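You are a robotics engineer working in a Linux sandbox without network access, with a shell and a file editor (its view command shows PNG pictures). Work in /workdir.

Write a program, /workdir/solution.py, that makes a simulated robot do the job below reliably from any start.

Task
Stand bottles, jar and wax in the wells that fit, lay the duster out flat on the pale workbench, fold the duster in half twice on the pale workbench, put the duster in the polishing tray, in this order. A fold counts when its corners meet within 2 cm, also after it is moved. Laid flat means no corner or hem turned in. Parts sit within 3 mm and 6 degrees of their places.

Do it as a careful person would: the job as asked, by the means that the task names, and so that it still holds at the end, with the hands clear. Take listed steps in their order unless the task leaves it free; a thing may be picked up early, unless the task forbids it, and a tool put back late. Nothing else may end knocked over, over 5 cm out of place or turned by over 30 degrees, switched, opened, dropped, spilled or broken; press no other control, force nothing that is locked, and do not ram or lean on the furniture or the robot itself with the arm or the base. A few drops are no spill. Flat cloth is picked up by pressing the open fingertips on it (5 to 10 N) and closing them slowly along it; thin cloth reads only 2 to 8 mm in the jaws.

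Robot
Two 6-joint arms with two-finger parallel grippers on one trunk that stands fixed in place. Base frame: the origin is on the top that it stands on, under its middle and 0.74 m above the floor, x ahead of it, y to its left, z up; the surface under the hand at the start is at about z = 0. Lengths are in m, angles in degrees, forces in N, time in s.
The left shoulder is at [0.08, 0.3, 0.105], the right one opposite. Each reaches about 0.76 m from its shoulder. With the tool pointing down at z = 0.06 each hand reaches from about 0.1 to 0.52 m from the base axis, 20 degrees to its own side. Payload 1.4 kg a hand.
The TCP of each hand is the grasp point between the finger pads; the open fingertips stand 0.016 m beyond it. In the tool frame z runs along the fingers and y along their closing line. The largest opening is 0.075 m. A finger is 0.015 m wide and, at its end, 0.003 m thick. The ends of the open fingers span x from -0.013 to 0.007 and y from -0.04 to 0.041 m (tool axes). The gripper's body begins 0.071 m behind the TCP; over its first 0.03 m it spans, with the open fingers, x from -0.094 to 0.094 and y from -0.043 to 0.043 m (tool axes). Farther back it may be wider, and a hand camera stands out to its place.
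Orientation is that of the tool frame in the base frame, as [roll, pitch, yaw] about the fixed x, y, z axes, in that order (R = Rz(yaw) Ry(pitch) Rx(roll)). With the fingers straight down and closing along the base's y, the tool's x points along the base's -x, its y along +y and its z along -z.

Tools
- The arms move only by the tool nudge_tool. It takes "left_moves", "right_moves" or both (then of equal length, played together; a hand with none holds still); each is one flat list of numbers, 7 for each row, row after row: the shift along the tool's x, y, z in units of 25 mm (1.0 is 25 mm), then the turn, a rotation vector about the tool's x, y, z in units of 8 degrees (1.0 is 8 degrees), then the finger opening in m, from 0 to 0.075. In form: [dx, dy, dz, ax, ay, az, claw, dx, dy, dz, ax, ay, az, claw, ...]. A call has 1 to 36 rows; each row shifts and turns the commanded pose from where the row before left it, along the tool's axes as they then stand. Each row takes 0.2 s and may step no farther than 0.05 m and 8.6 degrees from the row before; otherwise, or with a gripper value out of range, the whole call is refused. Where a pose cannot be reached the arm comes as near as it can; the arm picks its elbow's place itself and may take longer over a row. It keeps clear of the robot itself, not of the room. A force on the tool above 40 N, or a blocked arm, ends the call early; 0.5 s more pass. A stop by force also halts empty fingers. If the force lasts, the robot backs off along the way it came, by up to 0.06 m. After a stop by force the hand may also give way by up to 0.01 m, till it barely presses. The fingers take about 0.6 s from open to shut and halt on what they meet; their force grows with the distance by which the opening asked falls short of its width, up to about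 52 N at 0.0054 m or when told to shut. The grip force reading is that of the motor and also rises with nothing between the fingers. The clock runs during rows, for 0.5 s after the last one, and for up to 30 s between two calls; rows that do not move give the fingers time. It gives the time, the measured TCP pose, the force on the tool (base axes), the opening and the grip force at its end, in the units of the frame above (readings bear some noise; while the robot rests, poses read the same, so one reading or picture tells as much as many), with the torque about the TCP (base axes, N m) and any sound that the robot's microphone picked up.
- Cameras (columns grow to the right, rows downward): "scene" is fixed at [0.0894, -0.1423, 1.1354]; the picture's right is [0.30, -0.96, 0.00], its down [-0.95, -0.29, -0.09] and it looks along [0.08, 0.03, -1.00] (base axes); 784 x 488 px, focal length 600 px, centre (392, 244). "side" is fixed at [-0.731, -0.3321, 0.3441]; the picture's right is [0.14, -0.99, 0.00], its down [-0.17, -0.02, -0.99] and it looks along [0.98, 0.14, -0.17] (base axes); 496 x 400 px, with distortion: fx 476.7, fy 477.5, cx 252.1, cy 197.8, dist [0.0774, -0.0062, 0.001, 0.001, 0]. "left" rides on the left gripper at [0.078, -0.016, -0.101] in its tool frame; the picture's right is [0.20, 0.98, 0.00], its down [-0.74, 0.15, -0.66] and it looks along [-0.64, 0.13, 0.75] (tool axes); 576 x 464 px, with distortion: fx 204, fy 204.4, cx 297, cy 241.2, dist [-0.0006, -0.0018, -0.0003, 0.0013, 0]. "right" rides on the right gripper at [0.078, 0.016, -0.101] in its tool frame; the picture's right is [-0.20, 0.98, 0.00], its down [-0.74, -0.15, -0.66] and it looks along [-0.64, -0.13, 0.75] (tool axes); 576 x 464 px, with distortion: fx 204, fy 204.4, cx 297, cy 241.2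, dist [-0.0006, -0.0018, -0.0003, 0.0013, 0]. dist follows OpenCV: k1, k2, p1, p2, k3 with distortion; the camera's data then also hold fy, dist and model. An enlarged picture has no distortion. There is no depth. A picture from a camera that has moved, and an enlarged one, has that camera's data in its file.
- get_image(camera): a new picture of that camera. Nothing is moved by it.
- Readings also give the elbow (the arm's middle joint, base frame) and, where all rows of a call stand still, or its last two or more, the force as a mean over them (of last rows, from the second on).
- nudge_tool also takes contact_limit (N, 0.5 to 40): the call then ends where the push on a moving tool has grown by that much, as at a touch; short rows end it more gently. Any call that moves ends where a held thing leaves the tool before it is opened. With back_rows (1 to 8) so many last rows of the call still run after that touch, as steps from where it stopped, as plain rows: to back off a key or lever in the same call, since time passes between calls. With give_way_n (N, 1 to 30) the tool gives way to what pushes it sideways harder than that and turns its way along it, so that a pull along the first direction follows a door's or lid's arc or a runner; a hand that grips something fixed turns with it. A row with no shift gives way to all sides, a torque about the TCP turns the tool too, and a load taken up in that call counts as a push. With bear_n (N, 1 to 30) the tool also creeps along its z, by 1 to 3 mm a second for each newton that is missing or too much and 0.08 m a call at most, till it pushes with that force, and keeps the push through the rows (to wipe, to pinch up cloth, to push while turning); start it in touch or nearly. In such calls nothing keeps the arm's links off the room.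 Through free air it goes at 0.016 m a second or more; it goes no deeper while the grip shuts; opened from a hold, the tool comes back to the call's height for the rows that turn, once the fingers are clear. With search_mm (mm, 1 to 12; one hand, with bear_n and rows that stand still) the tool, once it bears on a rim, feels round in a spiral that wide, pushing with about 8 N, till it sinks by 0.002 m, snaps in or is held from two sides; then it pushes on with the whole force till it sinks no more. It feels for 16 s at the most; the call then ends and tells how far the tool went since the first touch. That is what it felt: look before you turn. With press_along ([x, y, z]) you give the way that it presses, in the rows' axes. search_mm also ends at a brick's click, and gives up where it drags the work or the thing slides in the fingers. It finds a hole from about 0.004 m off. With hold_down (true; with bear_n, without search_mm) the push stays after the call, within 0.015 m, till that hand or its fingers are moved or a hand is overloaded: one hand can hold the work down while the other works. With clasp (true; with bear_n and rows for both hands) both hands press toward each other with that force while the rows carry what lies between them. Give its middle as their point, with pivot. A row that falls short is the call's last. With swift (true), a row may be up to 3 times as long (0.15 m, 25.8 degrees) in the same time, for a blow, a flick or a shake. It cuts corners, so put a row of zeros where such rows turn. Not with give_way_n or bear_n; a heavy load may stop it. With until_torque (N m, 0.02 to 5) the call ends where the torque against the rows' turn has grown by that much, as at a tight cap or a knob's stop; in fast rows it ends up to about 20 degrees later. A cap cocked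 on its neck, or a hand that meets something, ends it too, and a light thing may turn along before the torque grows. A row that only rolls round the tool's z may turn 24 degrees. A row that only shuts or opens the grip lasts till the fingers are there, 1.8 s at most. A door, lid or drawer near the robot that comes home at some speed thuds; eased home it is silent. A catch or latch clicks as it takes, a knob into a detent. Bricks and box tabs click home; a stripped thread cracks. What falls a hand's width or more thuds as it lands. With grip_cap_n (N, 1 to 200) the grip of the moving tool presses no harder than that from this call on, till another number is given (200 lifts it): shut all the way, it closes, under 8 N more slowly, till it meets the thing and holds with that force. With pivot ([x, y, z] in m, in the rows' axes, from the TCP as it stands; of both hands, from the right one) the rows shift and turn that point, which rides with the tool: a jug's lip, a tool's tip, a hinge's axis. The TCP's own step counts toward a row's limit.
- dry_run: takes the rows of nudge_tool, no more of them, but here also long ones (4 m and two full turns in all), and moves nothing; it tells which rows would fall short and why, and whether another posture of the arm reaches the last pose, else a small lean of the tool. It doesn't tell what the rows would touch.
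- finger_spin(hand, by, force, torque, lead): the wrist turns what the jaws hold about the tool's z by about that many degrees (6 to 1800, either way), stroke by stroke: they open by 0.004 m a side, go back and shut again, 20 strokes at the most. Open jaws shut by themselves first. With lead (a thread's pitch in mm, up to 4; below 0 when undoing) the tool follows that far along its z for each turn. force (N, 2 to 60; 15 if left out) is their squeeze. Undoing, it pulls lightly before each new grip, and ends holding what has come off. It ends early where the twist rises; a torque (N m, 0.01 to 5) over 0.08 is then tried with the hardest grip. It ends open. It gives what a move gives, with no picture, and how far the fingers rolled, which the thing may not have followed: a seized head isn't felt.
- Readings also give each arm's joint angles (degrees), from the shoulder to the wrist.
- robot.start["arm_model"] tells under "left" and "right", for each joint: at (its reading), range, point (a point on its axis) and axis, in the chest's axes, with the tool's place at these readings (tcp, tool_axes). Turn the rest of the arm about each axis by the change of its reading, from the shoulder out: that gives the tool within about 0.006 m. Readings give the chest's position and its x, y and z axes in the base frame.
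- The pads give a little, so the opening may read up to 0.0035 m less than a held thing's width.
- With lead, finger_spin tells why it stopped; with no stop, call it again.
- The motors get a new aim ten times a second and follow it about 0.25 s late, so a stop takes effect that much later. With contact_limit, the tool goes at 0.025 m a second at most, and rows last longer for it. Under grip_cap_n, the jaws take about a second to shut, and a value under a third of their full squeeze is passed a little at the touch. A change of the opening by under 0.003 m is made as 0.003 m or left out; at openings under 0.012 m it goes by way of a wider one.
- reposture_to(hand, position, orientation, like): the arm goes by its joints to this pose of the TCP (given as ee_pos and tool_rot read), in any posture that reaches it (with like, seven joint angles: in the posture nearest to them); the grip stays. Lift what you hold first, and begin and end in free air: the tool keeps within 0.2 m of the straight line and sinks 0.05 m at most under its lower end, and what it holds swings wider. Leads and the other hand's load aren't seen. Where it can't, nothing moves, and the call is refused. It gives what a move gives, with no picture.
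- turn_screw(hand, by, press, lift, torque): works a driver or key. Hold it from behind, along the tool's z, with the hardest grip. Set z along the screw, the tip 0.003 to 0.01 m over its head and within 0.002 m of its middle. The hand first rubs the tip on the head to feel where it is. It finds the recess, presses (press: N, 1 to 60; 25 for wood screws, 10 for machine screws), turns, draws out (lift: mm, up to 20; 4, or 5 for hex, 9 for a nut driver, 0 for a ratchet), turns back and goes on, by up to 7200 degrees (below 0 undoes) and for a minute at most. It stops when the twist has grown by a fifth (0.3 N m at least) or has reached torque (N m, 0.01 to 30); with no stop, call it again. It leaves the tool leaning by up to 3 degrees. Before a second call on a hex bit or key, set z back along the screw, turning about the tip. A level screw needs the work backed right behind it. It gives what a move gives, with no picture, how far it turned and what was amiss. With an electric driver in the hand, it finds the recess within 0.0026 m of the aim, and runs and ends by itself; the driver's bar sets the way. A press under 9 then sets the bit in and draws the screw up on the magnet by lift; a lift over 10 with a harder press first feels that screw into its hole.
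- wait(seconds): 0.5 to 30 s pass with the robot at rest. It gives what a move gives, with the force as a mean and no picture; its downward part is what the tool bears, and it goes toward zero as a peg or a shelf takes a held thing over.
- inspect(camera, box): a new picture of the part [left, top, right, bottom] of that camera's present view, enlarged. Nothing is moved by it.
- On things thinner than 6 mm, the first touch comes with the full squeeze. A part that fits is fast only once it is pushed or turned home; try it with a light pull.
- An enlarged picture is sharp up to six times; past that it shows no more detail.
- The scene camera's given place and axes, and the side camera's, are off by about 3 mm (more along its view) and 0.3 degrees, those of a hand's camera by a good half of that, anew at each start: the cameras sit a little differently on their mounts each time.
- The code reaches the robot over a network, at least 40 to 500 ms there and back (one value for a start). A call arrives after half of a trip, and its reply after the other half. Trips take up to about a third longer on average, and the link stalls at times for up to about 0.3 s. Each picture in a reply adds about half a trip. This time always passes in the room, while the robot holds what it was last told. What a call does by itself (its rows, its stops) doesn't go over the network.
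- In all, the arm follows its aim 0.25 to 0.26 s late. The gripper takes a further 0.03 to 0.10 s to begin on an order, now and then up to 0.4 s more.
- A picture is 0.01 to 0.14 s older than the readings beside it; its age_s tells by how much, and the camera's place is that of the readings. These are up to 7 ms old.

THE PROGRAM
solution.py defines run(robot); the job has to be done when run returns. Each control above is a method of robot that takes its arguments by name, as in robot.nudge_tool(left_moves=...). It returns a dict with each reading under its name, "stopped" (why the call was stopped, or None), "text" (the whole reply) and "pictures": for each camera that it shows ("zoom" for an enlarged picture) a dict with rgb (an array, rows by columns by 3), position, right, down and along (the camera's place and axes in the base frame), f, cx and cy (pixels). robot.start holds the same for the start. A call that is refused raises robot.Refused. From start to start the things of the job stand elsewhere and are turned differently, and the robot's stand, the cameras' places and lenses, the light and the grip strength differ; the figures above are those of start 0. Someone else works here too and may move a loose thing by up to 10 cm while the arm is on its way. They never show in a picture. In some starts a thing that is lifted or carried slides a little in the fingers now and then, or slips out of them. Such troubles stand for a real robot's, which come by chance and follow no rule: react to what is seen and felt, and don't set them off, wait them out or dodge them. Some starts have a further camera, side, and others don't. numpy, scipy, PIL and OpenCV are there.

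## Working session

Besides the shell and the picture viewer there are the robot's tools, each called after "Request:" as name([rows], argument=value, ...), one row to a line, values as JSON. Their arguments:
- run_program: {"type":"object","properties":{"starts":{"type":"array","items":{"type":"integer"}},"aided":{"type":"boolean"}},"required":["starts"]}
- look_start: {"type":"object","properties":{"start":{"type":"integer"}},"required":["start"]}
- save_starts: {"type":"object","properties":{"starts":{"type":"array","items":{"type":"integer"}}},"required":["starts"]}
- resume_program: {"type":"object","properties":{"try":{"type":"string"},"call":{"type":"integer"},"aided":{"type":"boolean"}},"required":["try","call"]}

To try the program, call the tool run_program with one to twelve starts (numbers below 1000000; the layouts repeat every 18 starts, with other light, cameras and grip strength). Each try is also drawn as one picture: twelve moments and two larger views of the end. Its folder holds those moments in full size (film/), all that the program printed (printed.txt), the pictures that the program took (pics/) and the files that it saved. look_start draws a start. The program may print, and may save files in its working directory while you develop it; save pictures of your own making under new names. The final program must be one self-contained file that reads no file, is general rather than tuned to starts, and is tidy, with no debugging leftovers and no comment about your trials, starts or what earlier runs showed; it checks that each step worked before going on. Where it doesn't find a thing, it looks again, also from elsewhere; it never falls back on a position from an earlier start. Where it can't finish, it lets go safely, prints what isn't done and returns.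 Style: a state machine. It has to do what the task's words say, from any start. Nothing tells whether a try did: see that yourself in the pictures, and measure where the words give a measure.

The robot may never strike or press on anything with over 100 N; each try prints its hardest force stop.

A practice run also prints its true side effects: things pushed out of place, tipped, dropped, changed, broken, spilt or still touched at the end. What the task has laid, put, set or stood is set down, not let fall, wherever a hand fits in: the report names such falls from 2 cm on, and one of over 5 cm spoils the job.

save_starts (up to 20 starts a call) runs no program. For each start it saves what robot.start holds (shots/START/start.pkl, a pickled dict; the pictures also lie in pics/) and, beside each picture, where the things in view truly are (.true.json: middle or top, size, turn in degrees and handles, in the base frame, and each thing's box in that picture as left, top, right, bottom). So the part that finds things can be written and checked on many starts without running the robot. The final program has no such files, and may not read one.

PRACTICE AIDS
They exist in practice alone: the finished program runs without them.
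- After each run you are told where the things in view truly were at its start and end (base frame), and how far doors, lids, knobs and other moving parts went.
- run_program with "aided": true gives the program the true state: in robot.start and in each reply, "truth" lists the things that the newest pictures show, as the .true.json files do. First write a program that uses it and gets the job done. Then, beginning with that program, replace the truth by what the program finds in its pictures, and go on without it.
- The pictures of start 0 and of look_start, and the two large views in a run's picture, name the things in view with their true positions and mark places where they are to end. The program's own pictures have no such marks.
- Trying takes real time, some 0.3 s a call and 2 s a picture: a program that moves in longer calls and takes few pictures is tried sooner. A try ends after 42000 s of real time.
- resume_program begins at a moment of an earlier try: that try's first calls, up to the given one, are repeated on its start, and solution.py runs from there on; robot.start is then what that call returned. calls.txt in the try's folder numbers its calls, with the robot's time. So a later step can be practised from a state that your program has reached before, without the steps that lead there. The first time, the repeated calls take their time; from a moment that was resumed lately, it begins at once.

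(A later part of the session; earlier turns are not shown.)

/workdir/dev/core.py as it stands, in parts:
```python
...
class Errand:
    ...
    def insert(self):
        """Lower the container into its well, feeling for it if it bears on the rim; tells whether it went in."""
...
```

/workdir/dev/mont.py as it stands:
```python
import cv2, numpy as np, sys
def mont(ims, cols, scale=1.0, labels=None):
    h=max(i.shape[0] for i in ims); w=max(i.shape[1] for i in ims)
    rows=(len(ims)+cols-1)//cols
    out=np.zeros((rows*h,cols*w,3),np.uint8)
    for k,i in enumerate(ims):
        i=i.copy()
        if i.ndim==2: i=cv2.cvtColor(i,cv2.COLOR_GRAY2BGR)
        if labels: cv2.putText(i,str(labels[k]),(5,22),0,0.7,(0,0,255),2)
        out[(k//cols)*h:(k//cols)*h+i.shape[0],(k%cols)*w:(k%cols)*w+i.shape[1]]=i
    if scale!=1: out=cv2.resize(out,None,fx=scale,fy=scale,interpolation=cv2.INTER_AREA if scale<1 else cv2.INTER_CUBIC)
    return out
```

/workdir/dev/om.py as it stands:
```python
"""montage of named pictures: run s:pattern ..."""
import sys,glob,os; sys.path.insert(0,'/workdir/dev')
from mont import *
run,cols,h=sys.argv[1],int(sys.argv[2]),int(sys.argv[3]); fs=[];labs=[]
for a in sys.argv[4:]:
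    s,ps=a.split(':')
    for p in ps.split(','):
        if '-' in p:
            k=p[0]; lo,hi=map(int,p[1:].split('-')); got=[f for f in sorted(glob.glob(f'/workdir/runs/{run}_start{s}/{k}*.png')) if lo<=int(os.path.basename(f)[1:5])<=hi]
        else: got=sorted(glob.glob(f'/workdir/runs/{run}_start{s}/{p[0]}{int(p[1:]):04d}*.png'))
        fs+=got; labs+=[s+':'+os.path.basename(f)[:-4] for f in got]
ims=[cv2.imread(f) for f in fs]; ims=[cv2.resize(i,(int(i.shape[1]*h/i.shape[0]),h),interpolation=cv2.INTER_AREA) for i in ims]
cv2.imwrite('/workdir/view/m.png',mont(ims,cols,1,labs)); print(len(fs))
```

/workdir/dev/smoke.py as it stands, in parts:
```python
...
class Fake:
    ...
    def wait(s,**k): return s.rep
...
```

View /workdir/view/m.png

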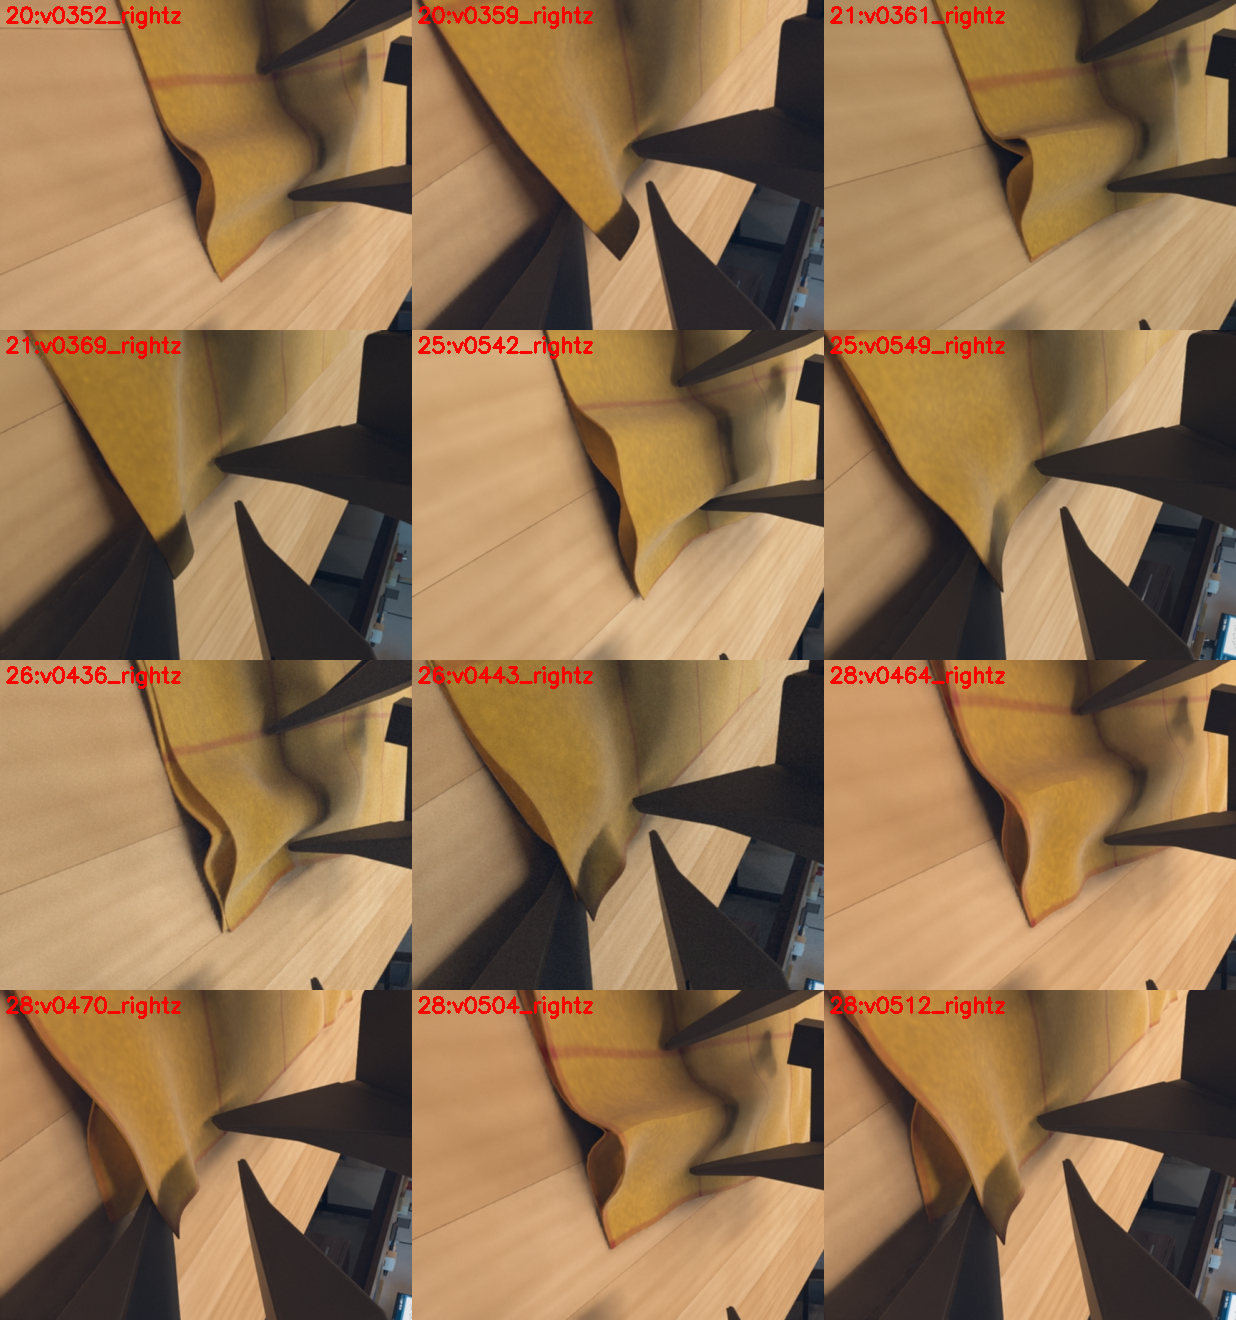

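```bash
cd /workdir; cp solution.py dev/solution_wrapper.py; cat > solution.py <<'EOF'
import sys; sys.path.insert(0,'/workdir/dev')
import time, ed
def run(robot):
    print('begin',time.strftime('%H:%M:%S'))
    robot.wait(seconds=10)
    print('end',time.strftime('%H:%M:%S'))
EOF
```

```text
(no output)
```

Request:
run_program(starts=[9], aided=true)

```text
start 9: the program ran to its end; ended at 11 s after 1 calls; force stops 0; side effects: none; picture: runs/121_start9/film.png
truly, at the start (base frame, m): polishing tray middle [0.243, -0.012, 0.014], turned 29.0 degrees; shellac bottle middle [0.284, 0.028, 0.054], turned 29.0 degrees; oil bottle middle [0.244, -0.119, 0.046], turned 29.0 degrees; pumice jar middle [0.323, -0.065, 0.034], turned 29.0 degrees; wax stick middle [0.201, -0.029, 0.044], turned 29.0 degrees; duster middle [0.294, 0.571, 0.017], its own corners [[0.241, 0.458, 0.001], [0.215, 0.587, 0.001], [0.411, 0.645, 0.001], [0.406, 0.59, 0.001]], 27% lying open; pale workbench top [0.16, 0.345, 0.0], turned -90.0 degrees; polishing tray top [0.26, -0.043, 0.006], turned 29.0 degrees
truly, at the end (base frame, m): polishing tray middle [0.243, -0.012, 0.014], turned 29.0 degrees; shellac bottle middle [0.284, 0.028, 0.054], turned 29.0 degrees; oil bottle middle [0.244, -0.119, 0.046], turned 29.0 degrees; pumice jar middle [0.323, -0.065, 0.034], turned 29.0 degrees; wax stick middle [0.201, -0.029, 0.044], turned 29.0 degrees; duster middle [0.294, 0.571, 0.017], its own corners [[0.241, 0.458, 0.001], [0.215, 0.587, 0.001], [0.411, 0.645, 0.001], [0.406, 0.59, 0.001]], 27% lying open; pale workbench top [0.16, 0.345, 0.0], turned -90.0 degrees; polishing tray top [0.26, -0.043, 0.006], turned 29.0 degrees
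begin 05:57:19
end 05:57:25
```

Request:
run_program(starts=[4], aided=true)

```text
start 4: the program ran to its end; ended at 11 s after 1 calls; force stops 0; side effects: none; picture: runs/122_start4/film.png
truly, at the start (base frame, m): polishing tray middle [0.382, 0.024, 0.014], turned -172.0 degrees; shellac bottle middle [0.33, 0.001, 0.054], turned -172.0 degrees; oil bottle middle [0.417, 0.125, 0.046], turned -172.0 degrees; pumice jar middle [0.325, 0.101, 0.034], turned -172.0 degrees; wax stick middle [0.427, 0.025, 0.044], turned -172.0 degrees; duster middle [0.226, 0.581, 0.02], its own corners [[0.245, 0.476, 0.001], [0.156, 0.554, 0.001], [0.193, 0.681, 0.023], [0.217, 0.659, 0.017]], 20% lying open; pale workbench top [0.16, 0.345, 0.0], turned -90.0 degrees; polishing tray top [0.376, 0.059, 0.006], turned -172.0 degrees
truly, at the end (base frame, m): polishing tray middle [0.382, 0.024, 0.014], turned -172.0 degrees; shellac bottle middle [0.33, 0.001, 0.054], turned -172.0 degrees; oil bottle middle [0.417, 0.125, 0.046], turned -172.0 degrees; pumice jar middle [0.325, 0.101, 0.034], turned -172.0 degrees; wax stick middle [0.427, 0.025, 0.044], turned -172.0 degrees; duster middle [0.226, 0.581, 0.02], its own corners [[0.245, 0.476, 0.001], [0.156, 0.554, 0.001], [0.193, 0.681, 0.023], [0.217, 0.659, 0.017]], 20% lying open; pale workbench top [0.16, 0.345, 0.0], turned -90.0 degrees; polishing tray top [0.376, 0.059, 0.006], turned -172.0 degrees
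begin 05:57:44
end 05:57:49
```

```bash
cd /workdir; for r in 103 104 109; do for d in runs/${r}_start*; do echo "#### $d"; ls $d | head -30 | tr '\n' ' '; echo; cat $d/solution.py | head -60; grep -v 'hardest press' $d/log.txt 2>/dev/null | cut -c1-220 | head -30; done; done
```

```text
#### runs/103_start9
calls.txt film film.png log.txt o0333.png pics printed.txt solution.py v0333_scenez.json v0333_scenez.png 
import sys; sys.path.insert(0,'/workdir/dev')
import f2
from f7 import *
def run(robot):
    job=f2.start(robot,'085_start9',330); F=job.folder
    p=closed_corner(F,job.look())
    lift(F,p,[(0.23,-0.12,0.09,20),(0.24,-0.07,0.17,25),(0.25,-0.02,0.24,35),(0.26,0.02,0.29,45)])
    air_grip(F,72)
    hang_fold(F)
    job.look()
333 see [[374,205,1],[373,-152,1],[374,-155,4],[374,199,6]] 0.51 top 0.006 share 0.50 [176,356,176,355] stray 4 whole 1 [357, 360, 7, 4, 351, 354]
333 closed corner [203,-152] [213,-138] 3
#### runs/104_start9
calls.txt film film.png log.txt o0333.png pics printed.txt solution.py v0333_scenez.json v0333_scenez.png 
import sys; sys.path.insert(0,'/workdir/dev')
import f2
from f7 import *
def run(robot):
    job=f2.start(robot,'085_start9',330); F=job.folder
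    shove(F,job.look(),vec(0.0,0.08))
    p=closed_corner(F,job)
    lift(F,p,[(0.24,-0.05,0.09,10),(0.25,-0.02,0.17,25),(0.26,0.02,0.24,35),(0.26,0.05,0.29,45)])
    air_grip(F,72)
    hang_fold(F)
    job.look()
333 see [[374,205,1],[373,-152,1],[374,-155,4],[374,199,6]] 0.51 top 0.006 share 0.50 [176,356,176,355] stray 4 whole 1 [357, 360, 7, 4, 351, 354]
#### runs/109_start9
calls.txt film film.png log.txt o0333.png o0342.png pics printed.txt solution.py v0333_scenez.json v0333_scenez.png v0342_scenez.json v0342_scenez.png v0351_rightz.json v0351_rightz.png v0355_rightz.json v0355_rightz.png v0359_rightz.json v0359_rightz.png v0368_rightz.json v0368_rightz.png v0372_rightz.json v0372_rightz.png v0376_rightz.json v0376_rightz.png v0382_rightz.json v0382_rightz.png v0386_rightz.json v0386_rightz.png v0390_rightz.json 
import sys; sys.path.insert(0,'/workdir/dev')
import f2,os
from f9 import *
def run(robot):
    job=f2.start(robot,'085_start9',330); job.folder.__init__(job.hands); F=job.folder
    o=job.look(); F.push(o.middle,-90*F.side,vec(STRIP_END-0.005,0)-End(o,F.side).outer)
    o=job.look(); two=loose_pair(F); off=End(o,F.side).outer-vec(two[:,0].max(),two[:,1].min()); off=off*[1,1] if not DRY else 0*off; log('off',mm(off))
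    n=int(os.path.basename(os.getcwd())[:3]) if not DRY else 0
    V=[[(.032,.002,8),(.032,.003,8),(.032,.004,8),(.024,.002,8),(.024,.003,8),(.032,.003,14)],[(.048,.003,8),(.048,.002,8),(.016,.003,8),(.040,.003,8),(.024,.004,12),(.032,.001,12)]][n%2]
    for v in V:
        try: hem_trial(F,off,*v)
        except Setback as e: log('XX',e)
333 see [[374,205,1],[373,-152,1],[374,-155,4],[374,199,6]] 0.51 top 0.006 share 0.50 [177,354,175,354] stray 3 whole 1 [357, 360, 7, 4, 351, 354]
333 push [('[291,25]', '[-14,152]', -90, 0)]
342 see [[363,350,1],[362,-3,1],[364,-5,5],[363,344,6]] 0.49 top 0.007 share 0.49 [351,176,351,176] stray 4 whole 1 [353, 355, 7, 4, 347, 349]
342 off [3,1]
342 hem [48,3,8] 8 [[362,-3,1],[364,-5,5]]
348    ! stopped in row 32 (right hand): the held thing left the tool; the commanded pose is now the measured one
349    ! stopped in row 6 (right hand): the held thing left the tool; the commanded pose is now the measured one
351     13 0.0138 [353,27,-2] [[356,17,2],[363,16,10]]
355     up 0.0022 [357,47,31] [[357,44,37],[367,44,37]]
359     off 0.0202 [357,7,22] [[361,4,4],[359,-4,30]]
359 hem [48,2,8] 8 [[361,4,4],[359,-4,30]]
366    ! stopped in row 2 (right hand): the held thing left the tool; the commanded pose is now the measured one
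368     13 0.0128 [351,36,-2] [[360,28,17],[358,27,12]]
372     up 0.0026 [353,46,32] [[364,42,49],[360,42,46]]
376     off 0.0205 [354,5,22] [[370,9,4],[354,-5,1]]
376 hem [16,3,8] 8 [[370,9,4],[354,-5,1]]
382     13 0.0118 [347,4,-1] [[373,11,1],[347,-10,0]]
386     up 0.0 [348,15,33] [[376,21,1],[348,-7,1]]
390     off 0.0198 [348,-25,22] [[378,19,1],[345,-10,1]]
390 hem [40,3,8] 8 [[378,19,1],[345,-10,1]]
396     13 0.0141 [337,11,-2] [[376,0,1],[357,-3,8]]
400     up 0.0019 [342,31,32] [[379,8,5],[362,26,41]]
404     off 0.0198 [341,-9,22] [[377,-13,6],[365,-20,19]]
404 hem [24,4,8] 12 [[377,-13,6],[365,-20,19]]
411     13 0.0134 [359,-16,-2] [[379,-23,1],[357,-26,0]]
415     up 0.0019 [360,7,31] [[375,-20,2],[361,5,33]]
419     off 0.0198 [360,-32,20] [[378,-27,1],[359,-26,2]]
419 hem [32,1,8] 12 [[378,-27,1],[359,-26,2]]
424     13 0.0128 [351,-1,-3] [[374,-9,1],[356,-9,1]]
428     up 0.0019 [355,7,29] [[379,-21,13],[359,5,30]]
```

```bash
cd /workdir; for r in 077 096; do for d in runs/${r}_start*; do echo "#### $d"; cat $d/solution.py | head -70; cat $d/printed.txt | cut -c1-200 | head -30;  grep -v 'hardest press' $d/log.txt 2>/dev/null | cut -c1-200 | head -30; done; done 2>&1 | head -190
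```

```text
#### runs/077_start9
import sys; sys.path.insert(0,'/workdir/dev')
from ex import *
def probe(x,a,spot,yaw):
    p=Pinch(a,spot,yaw,0,0.0); x.room.travel(a,p.postures()[0][0],0.0); a.follow([p.pose(0.02)],step=0.02); a.settle(*p.pose(0.02)); a.follow([p.pose(0.008)],step=0.008)
    a.hold(rows=10,bear_n=5); z=a.tip()[2]; a.shift(0.03*UP); return round(1e3*z,1)
def edge(x,a,place,inward,depth,t,tag,ks):
    """place: point on the edge; inward: unit vector into the cloth"""
    H=x.H; w=depth+0.009
    p=min((p for s in(90,-90) for p in itertools.islice(H.pinches(a,place+(depth-w/2)*inward,heading(inward)+s,w,inward*w/2),1)),key=lambda p:abs(p.lean)+abs(wrap(p.yaw-a.bearing(place)))/10)
    print(tag,'yaw',int(p.yaw),'lean',p.lean)
    p.R=rot(np.cross(vec(inward,0),UP)*np.degrees(t/w))@p.R; p.p=vec(p.spot,0)-p.R@FINGERTIP
    x.room.travel(a,p.postures()[0][0],w); a.follow([p.pose(0.02)],step=0.02); a.settle(*p.pose(0.02)); a.follow([p.pose(0.007)],step=0.008)
    x.rig.picture('scene'); C0=x.C
    def note():
        zoom(x,a,tag+'_%d'%(1e4*a.reading('width')),(240,150,360,246)); x.rig.picture('scene'); print('  ',a.reading('width'),'%.2f'%(vec(a.reading('wrist_torque'))@p.R[:,0]),str(np.rint((x.C-C0)*1000).astype(int)[ks].tolist()))
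    H.stroke([p],[w]*10,9); note()
    H.stroke([p],list(np.arange(w,0.0135,-0.004)),9); note()
    last=a.width; H.stroke([p],[last,0,0,0],9); a.hold(rows=2,grip_cap_n=40); note(); a.shift(0.035*UP,grip_cap_n=200); note()
    a.shift(-0.031*UP); a.hold(0.035,2); a.shift(0.03*UP); note()
def run(robot):
    x=X(robot,'066_start9',970); H=x.H; x.show=0; x.look('0')
    u,v=toward(135.5),toward(45.5); A=vec(.243,.238)
    z=[probe(x,x.L,A-0.1*u+k*0.02*v,-45) for k in (1,-1)]; print(z); t=float(np.clip(z[1]-z[0],1,4))/1000
    def corners(tag):
        x.look(tag); q=[c.place for c in x.o.corners()]; return max(q,key=lambda p:p[1]),max(q,key=lambda p:p[0]),min(q,key=lambda p:p[1]),min(q,key=lambda p:p[0])
    A,B,M2,M1=corners('1')
    edge(x,x.L,A-0.014*u,-v,0.022,t,'Av22',[1,2])
    edge(x,x.R,B-0.014*v,u,0.034,t,'Bu34',[0,3])
    A,B,M2,M1=corners('2')
    edge(x,x.R,M2+0.014*v,u,0.026,t,'M2u26',[0,3])
    edge(x,x.R,M1-0.014*u,v,0.028,t,'M1v28',[1,2])
    x.look('3')
971 0 [[499,-13,1],[243,238,1],[244,239,7],[495,-7,1]] 0.52 0.50 
[np.float64(-1.2), np.float64(0.6)]
988 1 [[499,-13,1],[243,238,1],[244,239,7],[495,-7,1]] 0.52 0.50 
Av22 yaw -44 lean 0
   0.031 -0.08 [[0, 0, -1], [0, -1, 0]]
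   0.0154 0.13 [[-1, -1, 0], [-2, -2, 0]]
   0.0074 0.16 [[-9, -5, 3], [-10, -6, 2]]
   0.0022 -0.04 [[-14, -12, 34], [-15, -13, 30]]
   0.0352 -0.02 [[-1, 1, 0], [-6, 0, 5]]
Bu34 yaw 45 lean 15
   0.0429 0.12 [[1, 0, 0], [2, -1, 0]]
   0.0154 -0.15 [[3, -3, 0], [6, -6, 0]]
   0.0006 -0.02 [[0, 0, 0], [1, 2, 0]]
   !1030 stopped in row 1 (right hand): the held thing left the tool; the commanded pose is now the measured one
   0.0006 -0.01 [[4, -1, 0], [6, 1, 0]]
   0.0346 0.01 [[13, -6, 0], [15, -4, 0]]
1040 2 [[507,-4,1],[247,236,1],[246,236,9],[505,3,1]] 0.52 0.49 
M2u26 yaw 45 lean 0
   0.0346 0.13 [[0, 0, 0], [0, 0, 0]]
   !1049 stopped in row 6 (right hand): the held thing left the tool; the commanded pose is now the measured one
   0.0134 -0.18 [[4, -4, 0], [3, -11, 1]]
   0.0019 -0.06 [[5, -12, 0], [4, -21, 1]]
   0.0019 0.01 [[5, -15, 0], [0, -29, 1]]
   0.0349 0.06 [[5, -15, 0], [1, -28, 1]]
M1v28 yaw 135 lean 0
   0.0378 -0.29 [[0, 0, 0], [0, 0, 0]]
   0.016 -0.09 [[0, 0, 0], [1, -1, 0]]
   0.0 -0.12 [[4, 1, 0], [6, 1, -1]]
   !1083 stopped in row 1 (right hand): the held thing left the tool; the commanded pose is now the measured one
   0.0 0.03 [[4, 2, 0], [6, 2, -1]]
#### runs/096_start9
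import sys; sys.path.insert(0,'/workdir/dev')
import f2
from f3 import *
def run(robot):
    job=f2.start(robot,'085_start9',330); F=job.folder
    o=job.look()
    fold2(F,o,[(0.043,-0.005),(0.028,-0.005),(0.02,0),(0.013,0.004)],[(0.04,-0.003),(0.026,-0.003),(0.013,0.001)])
    job.look()
333 see [[374,205,1],[373,-152,1],[374,-155,4],[374,199,6]] 0.51 top 0.006 share 0.50 [176,356,176,354] stray 4 whole 1 [357, 360, 7, 4, 351, 354]
333 M,C [379,23] [204,25] mid [379,26] [204,25]
333     [24,40,0] ['yaw -89 roll   1 lean   4', 'yaw  89 roll -16 lean  11']
333     [24,80,0] ['yaw -89 roll  11 lean   4', 'yaw  83 roll -25 lean  12']
333     [24,130,0] ['yaw -88 roll  25 lean   5', 'yaw  89 roll -44 lean   2']
333     [24,190,0] ['yaw -88 roll  16 lean  10', 'yaw  88 roll -40 lean  17']
333     [100,190,0] ['yaw -86 roll  11 lean  12', 'yaw  76 roll -37 lean  34']
333     [180,190,0] ['yaw -88 roll  10 lean  16', 'yaw  70 roll -32 lean  47']
333     [265,188,0] ['yaw -87 roll  14 lean  11', 'yaw  75 roll -13 lean  57']
333     [260,172,0] ['yaw -87 roll  14 lean  11', 'yaw  76 roll -13 lean  56']
333     [170,140,0] ['yaw -88 roll   7 lean   8', 'yaw  79 roll -16 lean  44']
333     [110,95,0] ['yaw -89 roll   3 lean   6', 'yaw  82 roll -16 lean  35']
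333     [60,45,0] ['yaw -89 roll   1 lean   4', 'yaw  85 roll -14 lean  23']
333     [25,12,0] ['yaw -89 roll   0 lean   3', 'yaw  88 roll -10 lean  15']
345 C [204,25] 0.0016 [[371,205,1],[372,-153,1],[373,-155,4],[371,199,5]]
345    aside yaw-269 roll -43 lean   8
358 M [379,23] 0.0016 [[372,202,1],[374,-142,1],[379,-138,2],[375,182,5]]
360   hang [0.0016, 0.0016] ['[350,24,181]', '[231,24,192]'] [[213,85,1],[230,-33,1],[367,-22,34],[343,57,22]] [119, 190, 134, 141, 145, 83]
362   out [0.0016, 0.0016] ['[350,264,178]', '[234,263,192]'] [[204,267,1],[256,214,1],[373,226,28],[325,310,22]] [74, 175, 130, 120, 120, 96]
364   touch [0.0016, 0.0016] ['[350,170,131]', '[233,171,143]'] [[203,291,1],[241,191,1],[372,185,1],[336,255,1]] [106, 199, 137, 131, 114, 78]
366   laid [0.0016, 0.0016] ['[348,25,4]', '[234,27,16]'] [[234,241,1],[210,133,1],[360,167,1],[348,190,1]] [110, 146, 124, 153, 149, 25]
367   laid [0.0016, 0.0016] ['[348,25,4]', '[234,27,16]'] [[234,241,1],[210,133,1],[360,167,1],[348,190,2]] [110, 146, 124, 153, 149, 25]
369   released [0.0294, 0.0301] ['[349,-21,59]', '[231,-20,71]'] [[234,241,1],[210,133,1],[360,167,1],[348,190,2]] [110, 146, 124, 153, 149, 25]
370   released [0.0294, 0.0301] ['[349,-21,59]', '[231,-20,71]'] [[234,241,1],[210,133,1],[360,167,1],[348,190,2]] [110, 146, 124, 153, 149, 25]
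373 see [[234,241,1],[210,133,1],[360,167,1],[348,190,2]] 0.3 top 0.037 share 0.28 [164,167,266,237] stray 85 whole 1 [110, 146, 124, 153, 149, 25]
```

```bash
cd /workdir; for s in 20 21 26 28; do echo "## $s"; grep -v 'hardest press' runs/120_start$s/log.txt | awk '/== stow_duster/{p=1} /== park_tray/{if(p){exit}} p' | grep -E 'see|push|  in |shut|laid|released|XX|!' | cut -c1-210 | head -28; done; python3 dev/om.py 120 3 300 20:v400-426 21:v412-436 26:v487-510
```

```text
## 20
391 see [[373,103,1],[373,83,10],[376,99,2],[373,97,1]] 0.27 top 0.018 share 0.25 [175,178,181,176] stray 3 [2,3,2,3] whole 1 [21, 5, 5, 18, 16, 3]
391 push [('[284,17]', '[44,82]', 0, 0)]
399 see [[409,178,1],[409,158,9],[413,174,2],[409,172,1]] 0.27 top 0.017 share 0.25 [174,178,181,175] stray 3 [2,2,3,2] whole 1 [21, 5, 6, 17, 16, 4]
414     in [0.075, 0.0396] [313,43,21] [[409,173,1],[409,154,9],[412,169,2],[409,168,1]]
420     shut [0.075, 0.0017] [307,32,17] [[409,174,1],[408,148,14],[413,169,2],[408,168,1]]
423   XX Setback('the fingers did not get all layers') < bite < take_fold < draw_into_tray < stow_duster
428 see [[405,178,1],[407,153,12],[410,174,2],[405,173,1]] 0.26 top 0.02 share 0.25 [166,179,184,174] stray 9 [2,5,6,4] whole 1 [27, 6, 5, 23, 22, 5]
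441     in [0.075, 0.0394] [322,40,20] [[405,175,1],[407,149,11],[409,171,2],[405,169,1]]
447     shut [0.075, 0.0017] [318,28,16] [[405,174,1],[406,144,15],[411,169,2],[406,168,1]]
450   XX Setback('the fingers did not get all layers') < bite < take_fold < draw_into_tray < stow_duster
455 see [[397,172,1],[402,143,12],[404,167,2],[398,166,1]] 0.26 top 0.021 share 0.25 [174,167,177,182] stray 5 [2,3,3,5] whole 1 [31, 8, 6, 26, 25, 6]
455 push [('[324,73]', '[-8,27]', 0, 0)]
463 see [[389,191,1],[393,163,12],[395,186,2],[390,185,1]] 0.27 top 0.021 share 0.25 [174,167,179,185] stray 6 [3,2,3,6] whole 1 [30, 7, 6, 25, 24, 5]
476     in [0.075, 0.0395] [321,42,20] [[389,186,1],[394,158,12],[396,182,2],[390,180,1]]
482     shut [0.075, 0.0018] [318,29,18] [[392,183,1],[396,151,14],[400,175,2],[393,177,1]]
485   XX Setback('the fingers did not get all layers') < bite < take_fold < draw_into_tray < stow_duster
490 see [[392,183,1],[397,144,12],[399,173,3],[393,177,1]] 0.25 top 0.028 share 0.24 [168,182,185,159] stray 10 [4,10,9,3] whole 1 [40, 12, 6, 30, 35, 7]
503     in [0.075, 0.0396] [324,41,20] [[393,180,1],[399,141,11],[400,169,3],[394,174,1]]
509     shut [0.075, 0.0032] [320,27,18] [[393,176,1],[398,134,13],[400,164,3],[394,170,1]]
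512   laid [0.075, 0.0031] ['[324,76,74]', '[317,-341,21]'] [[389,-196,7],[396,-235,20],[397,-208,9],[390,-203,8]] [41, 14, 7, 29, 34, 8]
514   released [0.075, 0.0192] ['[324,76,74]', '[318,-371,85]'] [[389,-196,7],[393,-251,16],[396,-211,9],[391,-202,8]] [55, 16, 6, 40, 49, 10]
518 see [[389,-196,7],[393,-251,16],[396,-211,9],[391,-202,8]] 0.25 top 0.052 share 0.25 [161,166,203,186] stray 14 [4,0,14,11] whole 1 [55, 16, 6, 40, 49, 10]
## 21
402 see [[392,108,1],[385,91,20],[386,102,3],[392,106,1]] 0.27 top 0.02 share 0.25 [177,174,174,176] stray 3 [2,3,2,3] whole 1 [26, 8, 2, 20, 25, 7]
402 push [('[291,21]', '[33,76]', 0, 0)]
411 see [[417,181,1],[410,164,19],[410,175,3],[417,179,1]] 0.26 top 0.019 share 0.25 [178,174,173,176] stray 4 [3,4,1,2] whole 1 [25, 9, 2, 19, 24, 8]
424     in [0.075, 0.0399] [318,44,18] [[417,178,1],[411,160,19],[411,172,3],[418,176,1]]
430     shut [0.075, 0.0059] [313,30,16] [[415,174,1],[409,153,20],[409,168,3],[416,172,1]]
433   laid [0.075, 0.0059] ['[316,78,74]', '[312,-346,19]'] [[408,-204,7],[408,-221,24],[405,-212,9],[409,-207,8]] [24, 8, 3, 17, 21, 6]
435   released [0.075, 0.0189] ['[316,78,75]', '[318,-374,86]'] [[403,-251,7],[403,-267,24],[400,-259,9],[404,-254,8]] [23, 8, 3, 17, 20, 6]
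439 see [[403,-251,7],[403,-267,24],[400,-259,9],[404,-254,8]] 0.23 top 0.051 share 0.23 [165,171,162,176] stray 8 [3,7,1,3] whole 1 [23, 8, 3, 17, 20, 6]
## 26
476 see [[394,93,2],[393,92,1],[391,88,4],[399,90,2]] 0.27 top 0.017 share 0.25 [177,176,181,175] stray 4 [3,3,4,3] whole 1 [1, 6, 5, 5, 6, 8]
476 push [('[306,6]', '[-57,92]', 0, 0)]
486 see [[340,179,2],[338,178,1],[337,173,5],[345,176,2]] 0.27 top 0.017 share 0.25 [175,177,180,176] stray 4 [2,3,4,3] whole 1 [2, 7, 5, 6, 7, 9]
498     in [0.0747, 0.0398] [252,43,20] [[341,173,2],[340,172,1],[340,167,5],[346,170,2]]
504     shut [0.0747, 0.0025] [250,29,16] [[342,168,2],[341,167,1],[342,161,5],[348,165,2]]
507   laid [0.0747, 0.0025] ['[251,78,73]', '[249,-345,13]'] [[328,-204,9],[325,-183,7],[338,-218,12],[336,-212,9]] [21, 17, 11, 37, 31, 7]
509   released [0.0747, 0.0192] ['[251,78,73]', '[246,-375,80]'] [[329,-202,9],[325,-182,7],[339,-214,12],[336,-209,8]] [20, 15, 9, 35, 29, 7]
513 see [[329,-202,9],[325,-182,7],[339,-214,12],[336,-209,8]] 0.25 top 0.028 share 0.25 [164,194,191,161] stray 18 [2,4,18,9] whole 1 [20, 15, 9, 35, 29, 7]
## 28
688 see [[385,95,7],[182,-28,12],[378,92,2],[381,89,5]] 0.27 top 0.029 share 0.26 [177,182,180,177] stray 8 [3,8,3,3] whole 1 [237, 9, 7, 230, 230, 5]
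688 push [('[282,20]', '[-15,78]', 0, 0)]
698 see [[371,163,7],[166,45,12],[364,159,2],[367,156,4]] 0.27 top 0.029 share 0.25 [177,180,178,176] stray 9 [2,9,1,3] whole 1 [236, 9, 8, 228, 229, 4]
714     in [0.075, 0.0393] [260,38,16] [[370,161,7],[167,39,9],[363,158,2],[365,154,4]]
720     shut [0.075, 0.0027] [254,25,16] [[369,156,6],[163,35,7],[362,154,1],[365,150,4]]
723   laid [0.075, 0.0027] ['[267,72,75]', '[245,-345,17]'] [[337,-204,11],[156,-351,30],[325,-187,10],[329,-204,11]] [233, 20, 8, 236, 227, 17]
725   released [0.075, 0.0186] ['[267,72,76]', '[248,-374,82]'] [[337,-203,12],[153,-354,18],[326,-188,10],[329,-204,12]] [238, 18, 8, 239, 231, 16]
729 see [[337,-203,12],[153,-354,18],[326,-188,10],[329,-204,12]] 0.26 top 0.033 share 0.26 [168,186,182,197] stray 19 [19,8,14,8] whole 1 [238, 18, 8, 239, 231, 16]
13
```

View /workdir/view/m.png

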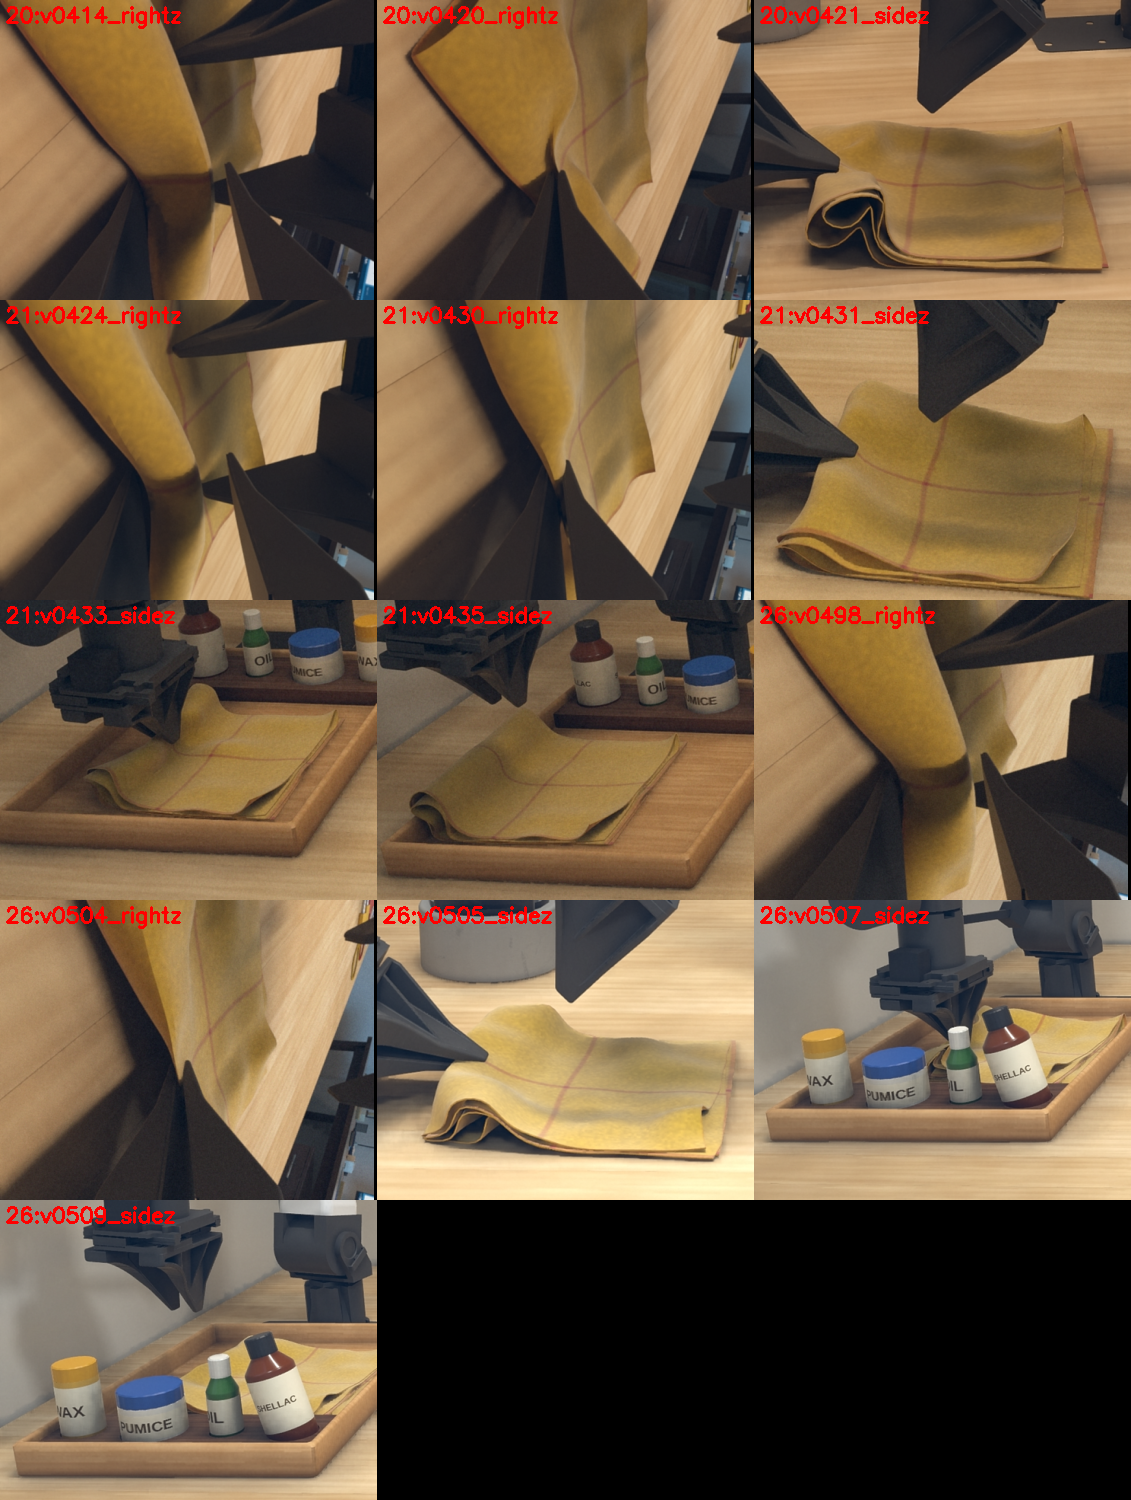

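```bash
cd /workdir
cat dev/reach.py; cat dev/f2.py | head -40; cat dev/rp.py | head -50; sed -n 1,75p parts/30_tray.py
```

```text
"""offline reach check of fold 2 and transfer for both sides and rack directions"""
from smoke import *
class Stub:
    def __init__(s,m,size,turn):
        t=np.linspace(-.5,.5,120); a,b=size
        r=np.vstack([np.c_[t*a,0*t-b/2],np.c_[0*t+a/2,t*b],np.c_[-t*a,0*t+b/2],np.c_[0*t-a/2,-t*b]])
        s.rim=r@rot_z(turn)[:2,:2].T+m; s.middle=vec(m); s.in_view=np.ones(len(r),bool)
    def edge_from(s,p,i): return p
if __name__=='__main__':
  for st in(9,0):
    for yaw in(90,-90):
      job,fake=make(st); room=job.room; s=room.open_side; job.tray.put(vec(0.28,-0.295*s,yaw)); job.folder=F=Folder(job.hands); fake.thick=0.0026
      for a in job.rig.arms: room.stand_aside(a,lambda q:-abs(q[0]))
      gx=job.tray.to_base(vec(FREE_FLOOR,0))[0]; out=[]
      for dx,dy,turn in((0,0,0),(.018,.018,8),(-.018,-.018,-8),(.018,-.018,-8),(-.018,.018,8),(.018,.018,-12),(-.018,-.018,12)):
        for a in job.rig.arms: a.holding=False; room.stand_aside(a,lambda q:-abs(q[0]))
        try: F.draw_into_tray(Stub(vec(gx+dx,s*(FOLD_EDGE_Y+.089+dy)),(.178,.178),turn)); out.append('ok')
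        except Setback as e: out.append(str(e))
      print(st,s,yaw,'gx %.3f'%gx,out)
      fake.thick=0.0019; out=[]
      End.tunnel=lambda e,cam:(e.outer-0.05*e.along,e.outer,0.012); core.hand_close_up=lambda *a: None
      for dx,dy,turn in((0,0,0),(.02,.02,5),(-.02,-.02,-5),(.02,-.02,-5),(-.02,.02,5)):
        for a in job.rig.arms: a.holding=False; room.stand_aside(a,lambda q:-abs(q[0]))
        o=Stub(vec(0,0),(.178,.356),turn); o=Stub(vec(STRIP_END+dx,dy)-End(o,s).outer,(.178,.356),turn)
        Folder.lying_corner=lambda F,e,*a:(e,0,o)
        try: F.fold_strip(o); out.append('ok')
        except Setback as e: out.append(str(e))
      print('   fold',out)
from w import *
def peek(F,tag,at,size=0.2,top=0.06):
    rig=F.rig; pts=np.array([vec(at[:2]+np.array([a*.11,b*size]),z) for a in(-1,1) for b in(-1,1) for z in(0,top)])
    if 'side' in G.side: rig.close_up('side',G.side['side'],pts)
    else: rig.close_up('scene',rig.scene,pts)
    log(' ',tag,[float(a.reading('width')) for a in rig.arms],[mm(a.tip()) for a in rig.arms],mm(corners()),gaps())
GIVE=(3,10,4)
def ridge(F,outline,gather=0.07,bias=0.0,force=7,end=0.09):
    sheet=Sheet(outline); right,left=sheet.ends(vec(0,1)); along=unit(left-right); middle=sheet.middle+bias*toward(heading(along)-90)
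    P=F.hands.together(*(F.hands.pinches(arm,middle+arm.side*(end+gather/2)*along,heading(along)-90,OPEN,-arm.side*gather/2*along) for arm in F.rig.arms))
    log('ridge',[(mm(p.spot),p.lean) for p in P])
    F.hands.come_down(P)
    steps=np.linspace(0,1,9); F.hands.press(P,vec([0]*9,steps,1,1),None,force)
    peek(F,'pushed',middle)
    F.rig.rise(F.rig.arms,0.07); peek(F,'left',middle)
def wishes(F,spots,z,w,yaw=0): return [Wish(arm,vec(spots[arm is F.near],z),upright(yaw),w,GIVE) for arm in F.rig.arms]
def straddle(F,outline,z=0.02,bias=0.0):
    sheet=Sheet(outline); closed,loose=sheet.ends(vec(1,0)); across=unit(loose-closed); off=vec(0,bias*F.side); arms=F.rig.arms
    spots=[closed+0.022*across+off,loose-0.019*across+off]
    course=grant(F.room,[wishes(F,spots,h,OPEN,heading(across)) for h in(z,0.045,0.07,0.09)])[::-1]
    log('straddle',mm(spots))
    for arm,pose in zip(arms,course[0]): F.room.travel(arm,arm.joints_for(*pose),OPEN)
    F.rig.follow(arms,course[1:3],step=0.015); F.rig.settle(arms,course[2])
    F.rig.follow(arms,course[3:],step=0.01); F.rig.settle(arms,course[3]); peek(F,'down',sheet.middle)
    F.rig.hold(arms,vec(np.arange(0.069,0.0125,-0.007),0,0,0),12); F.rig.hold(arms,rows=2,grip_cap_n=40); F.rig.hold(arms,grip_cap_n=200); peek(F,'shut',sheet.middle)
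    for a in arms: a.holding=True
    return spots
def abreast(F,x,span,stations):
    return grant(F.room,[wishes(F,[vec(x+k*span/2,F.side*y) for k in(-1,1)],z,w) for y,z,w in stations])
def lay(F,spots,L=0.15):
    (x,y),span=np.mean(spots,0)*[1,F.side],dist(*spots)+0.003; arms=F.rig.arms
    lift=[(y,z,0) for z in(0.04,0.08,0.13,L+0.025)]
    lay=[(y,z,0) for y,z in((0.1,L+0.025),(0.18,L+0.022),(0.265,L+0.018),(0.26,L+0.003),(0.17,L-0.022),(0.11,0.09),(0.06,0.045),(0.025,0.015))]
    leave=[(0.01,0.02,0.03),(-0.02,0.022,0.03),(-0.045,0.028,0.03),(-0.05,0.07,0.03)]
    course=abreast(F,x,span,lift+lay+leave)
    F.hands.run(arms,lines(arms,course[:4]+course[3:4]*3,0.02,7.5)); peek(F,'hang',vec(x,y*F.side),0.12,0.2)
    F.hands.run(arms,lines(arms,course[4:7]+course[6:7]*3,0.025,7.5)); peek(F,'out',vec(x,0.25*F.side),0.12,0.2)
    F.hands.run(arms,lines(arms,course[7:9],0.015,7.5)); peek(F,'touch',vec(x,0.2*F.side),0.12,0.16)
    F.hands.run(arms,lines(arms,course[9:-4],0.02,7.5))
    F.release(course[-4:],0.03)
"""offline replay of one state from a checkpoint, with a fake robot"""
from t13 import *
from smoke import Fake
def resume(run,n,pics=None):
    job,name,n,tr=ck(run,n); st=dict(job.rig.reply); st['pictures']={'scene':job.rig.scene}
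    f=Fake(st); fs=sorted(x for x in glob.glob(f'/workdir/runs/{run}/v*scenez.png') if int(x.split('/v')[-1][:4])>n)
    if fs: f.pic=load(fs[0])
    G.rec=job.rig.robot=QuietRec(f,n,save=False); G.rec.truth=tr; G.job=job
    for a in job.rig.arms: f.pose[a.name]=a.aim
    os.makedirs('/tmp/off',exist_ok=True); os.chdir('/tmp/off')
    return job,name,f

# ------------------------------------------------------ the tray and its things

FLOOR, RACK_TOP, RIM_TOP, RACK_FRONT = 0.006, 0.0203, 0.028, 0.08
TRAY_HALF, TRAY_INNER = np.array([0.12, 0.16]), np.array([0.1132, 0.1532])
FREE_FLOOR = np.array([0.0, -0.036])
TINT_SPREAD = np.array([0.3, 0.12, 0.16])


class Container:
    """A round container, its well in the tray's axes, and the coloured rings by which it is known.

    A ring is (height, inner radius, outer radius, tints against the tray's floor); the first is the top.
    """

    def __init__(self, name, well_x, well_radius, radius, grip_height, rings):
        self.name, self.well, self.well_radius = name, vec(well_x, 0.116), well_radius
        self.radius, self.grip_height, self.rings = radius, grip_height, rings
        self.height, self.foot, self.doubted = rings[0][0], None, np.ones(3)

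    def find(self, cam, layers, tray):
        """Look for the container in and round the tray; tells whether it was seen."""
        grid = Grid(tray.middle - 0.33, tray.middle + 0.33, 0.0015)
        away = np.hypot(*(np.indices((45, 45)) - 22)) * grid.cell
        score = np.exp(-tray.gap(grid.places()) / 0.15)
        if self.foot is not None:
            score[np.linalg.norm(grid.places() - self.foot[:2], axis=2) < 0.006] *= 2.5
        for height, inner, outer, tint in self.rings:
            pixels = project(cam, np.dstack([grid.places(), np.full(grid.shape, FLOOR + height)]))
            alike = np.exp(-0.5 * (((sample(layers, pixels) - tint) / TINT_SPREAD) ** 2).sum(-1)) * in_picture(cam, pixels)
            within, around = (cv2.filter2D(alike, -1, ring / ring.sum()) for ring in
                              ((away >= inner) & (away <= outer), abs(away - outer - 0.005) < 0.002))
            score = score * (np.sqrt(abs(within)) if inner else np.maximum(within - around, 0))
        if score.max() < 0.12:
            return False
        place = grid.place(np.unravel_index(score.argmax(), score.shape))
        level = FLOOR if tray.gap(place) == 0 else 0.0
        top = on_level(vec(place, FLOOR + self.height), cam["position"], level + self.height)
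        self.foot = vec(self.fit_top(cam, layers, top)[0], level)
        return True

    def fit_top(self, cam, layers, top):
        """The middle of the circle at which the top's colour ends, and the share of it that shows clearly."""
        rays = np.array([vec(toward(angle), 0) for angle in range(0, 360, 10)])
        radius, offsets = self.rings[0][2], np.arange(-0.004, 0.0041, 0.0004)
        for _ in range(2):
            own = np.median(sample(layers, project(cam, top + 0.5 * radius * rays)), 0)
            seen = sample(layers, project(cam, top + (radius + offsets)[:, None] * rays[:, None]))
            place, size = strongest_steps(np.minimum(np.linalg.norm(seen - own, axis=-1), 0.5), offsets)
            fit = least_squares(lambda x: rays[:, :2] @ x[:2] + x[2] - 1000 * place, np.zeros(3), loss="cauchy", f_scale=0.4)
            top = top + vec(fit.x[:2], 0) / 1000
        return top[:2], float(((abs(fit.fun) < 1) & (size > 0.04)).mean())


def make_containers():
    return [Container("shellac bottle", -0.085, 0.020, 0.0195, 0.052,
                      [(0.095, 0, 0.0095, (-0.6, -0.26, -0.38)), (0.068, 0.012, 0.018, (-0.89, 0.25, -0.2))]),
            Container("pumice jar", 0.030, 0.025, 0.0245, 0.041, [(0.055, 0, 0.0245, (-0.28, -0.5, -0.74))]),
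            Container("wax stick", 0.089, 0.0165, 0.016, 0.052, [(0.075, 0, 0.016, (0.16, 0.01, 0.42))]),
            Container("oil bottle", -0.030, 0.013, 0.0125, 0.046,
                      [(0.080, 0, 0.008, (0.43, -0.24, -0.28)), (0.056, 0.008, 0.012, (-0.5, -0.37, 0.04))])]


def tints(rgb, blur):
    """Log brightness, redness and yellowness, which the light changes only by a constant."""
    r, g, b = np.moveaxis(np.log(cv2.GaussianBlur(rgb.astype(np.float32), (0, 0), blur) + 4), -1, 0)
    return g, r - g, g - b


def edge_layers(rgb, blur):
    """The two images in which the tray's edges are sought: brightness and warmth."""
    light, red, yellow = tints(rgb, blur)
    return np.dstack([np.exp(light) / 100, 3 * red + 1.5 * yellow])
```

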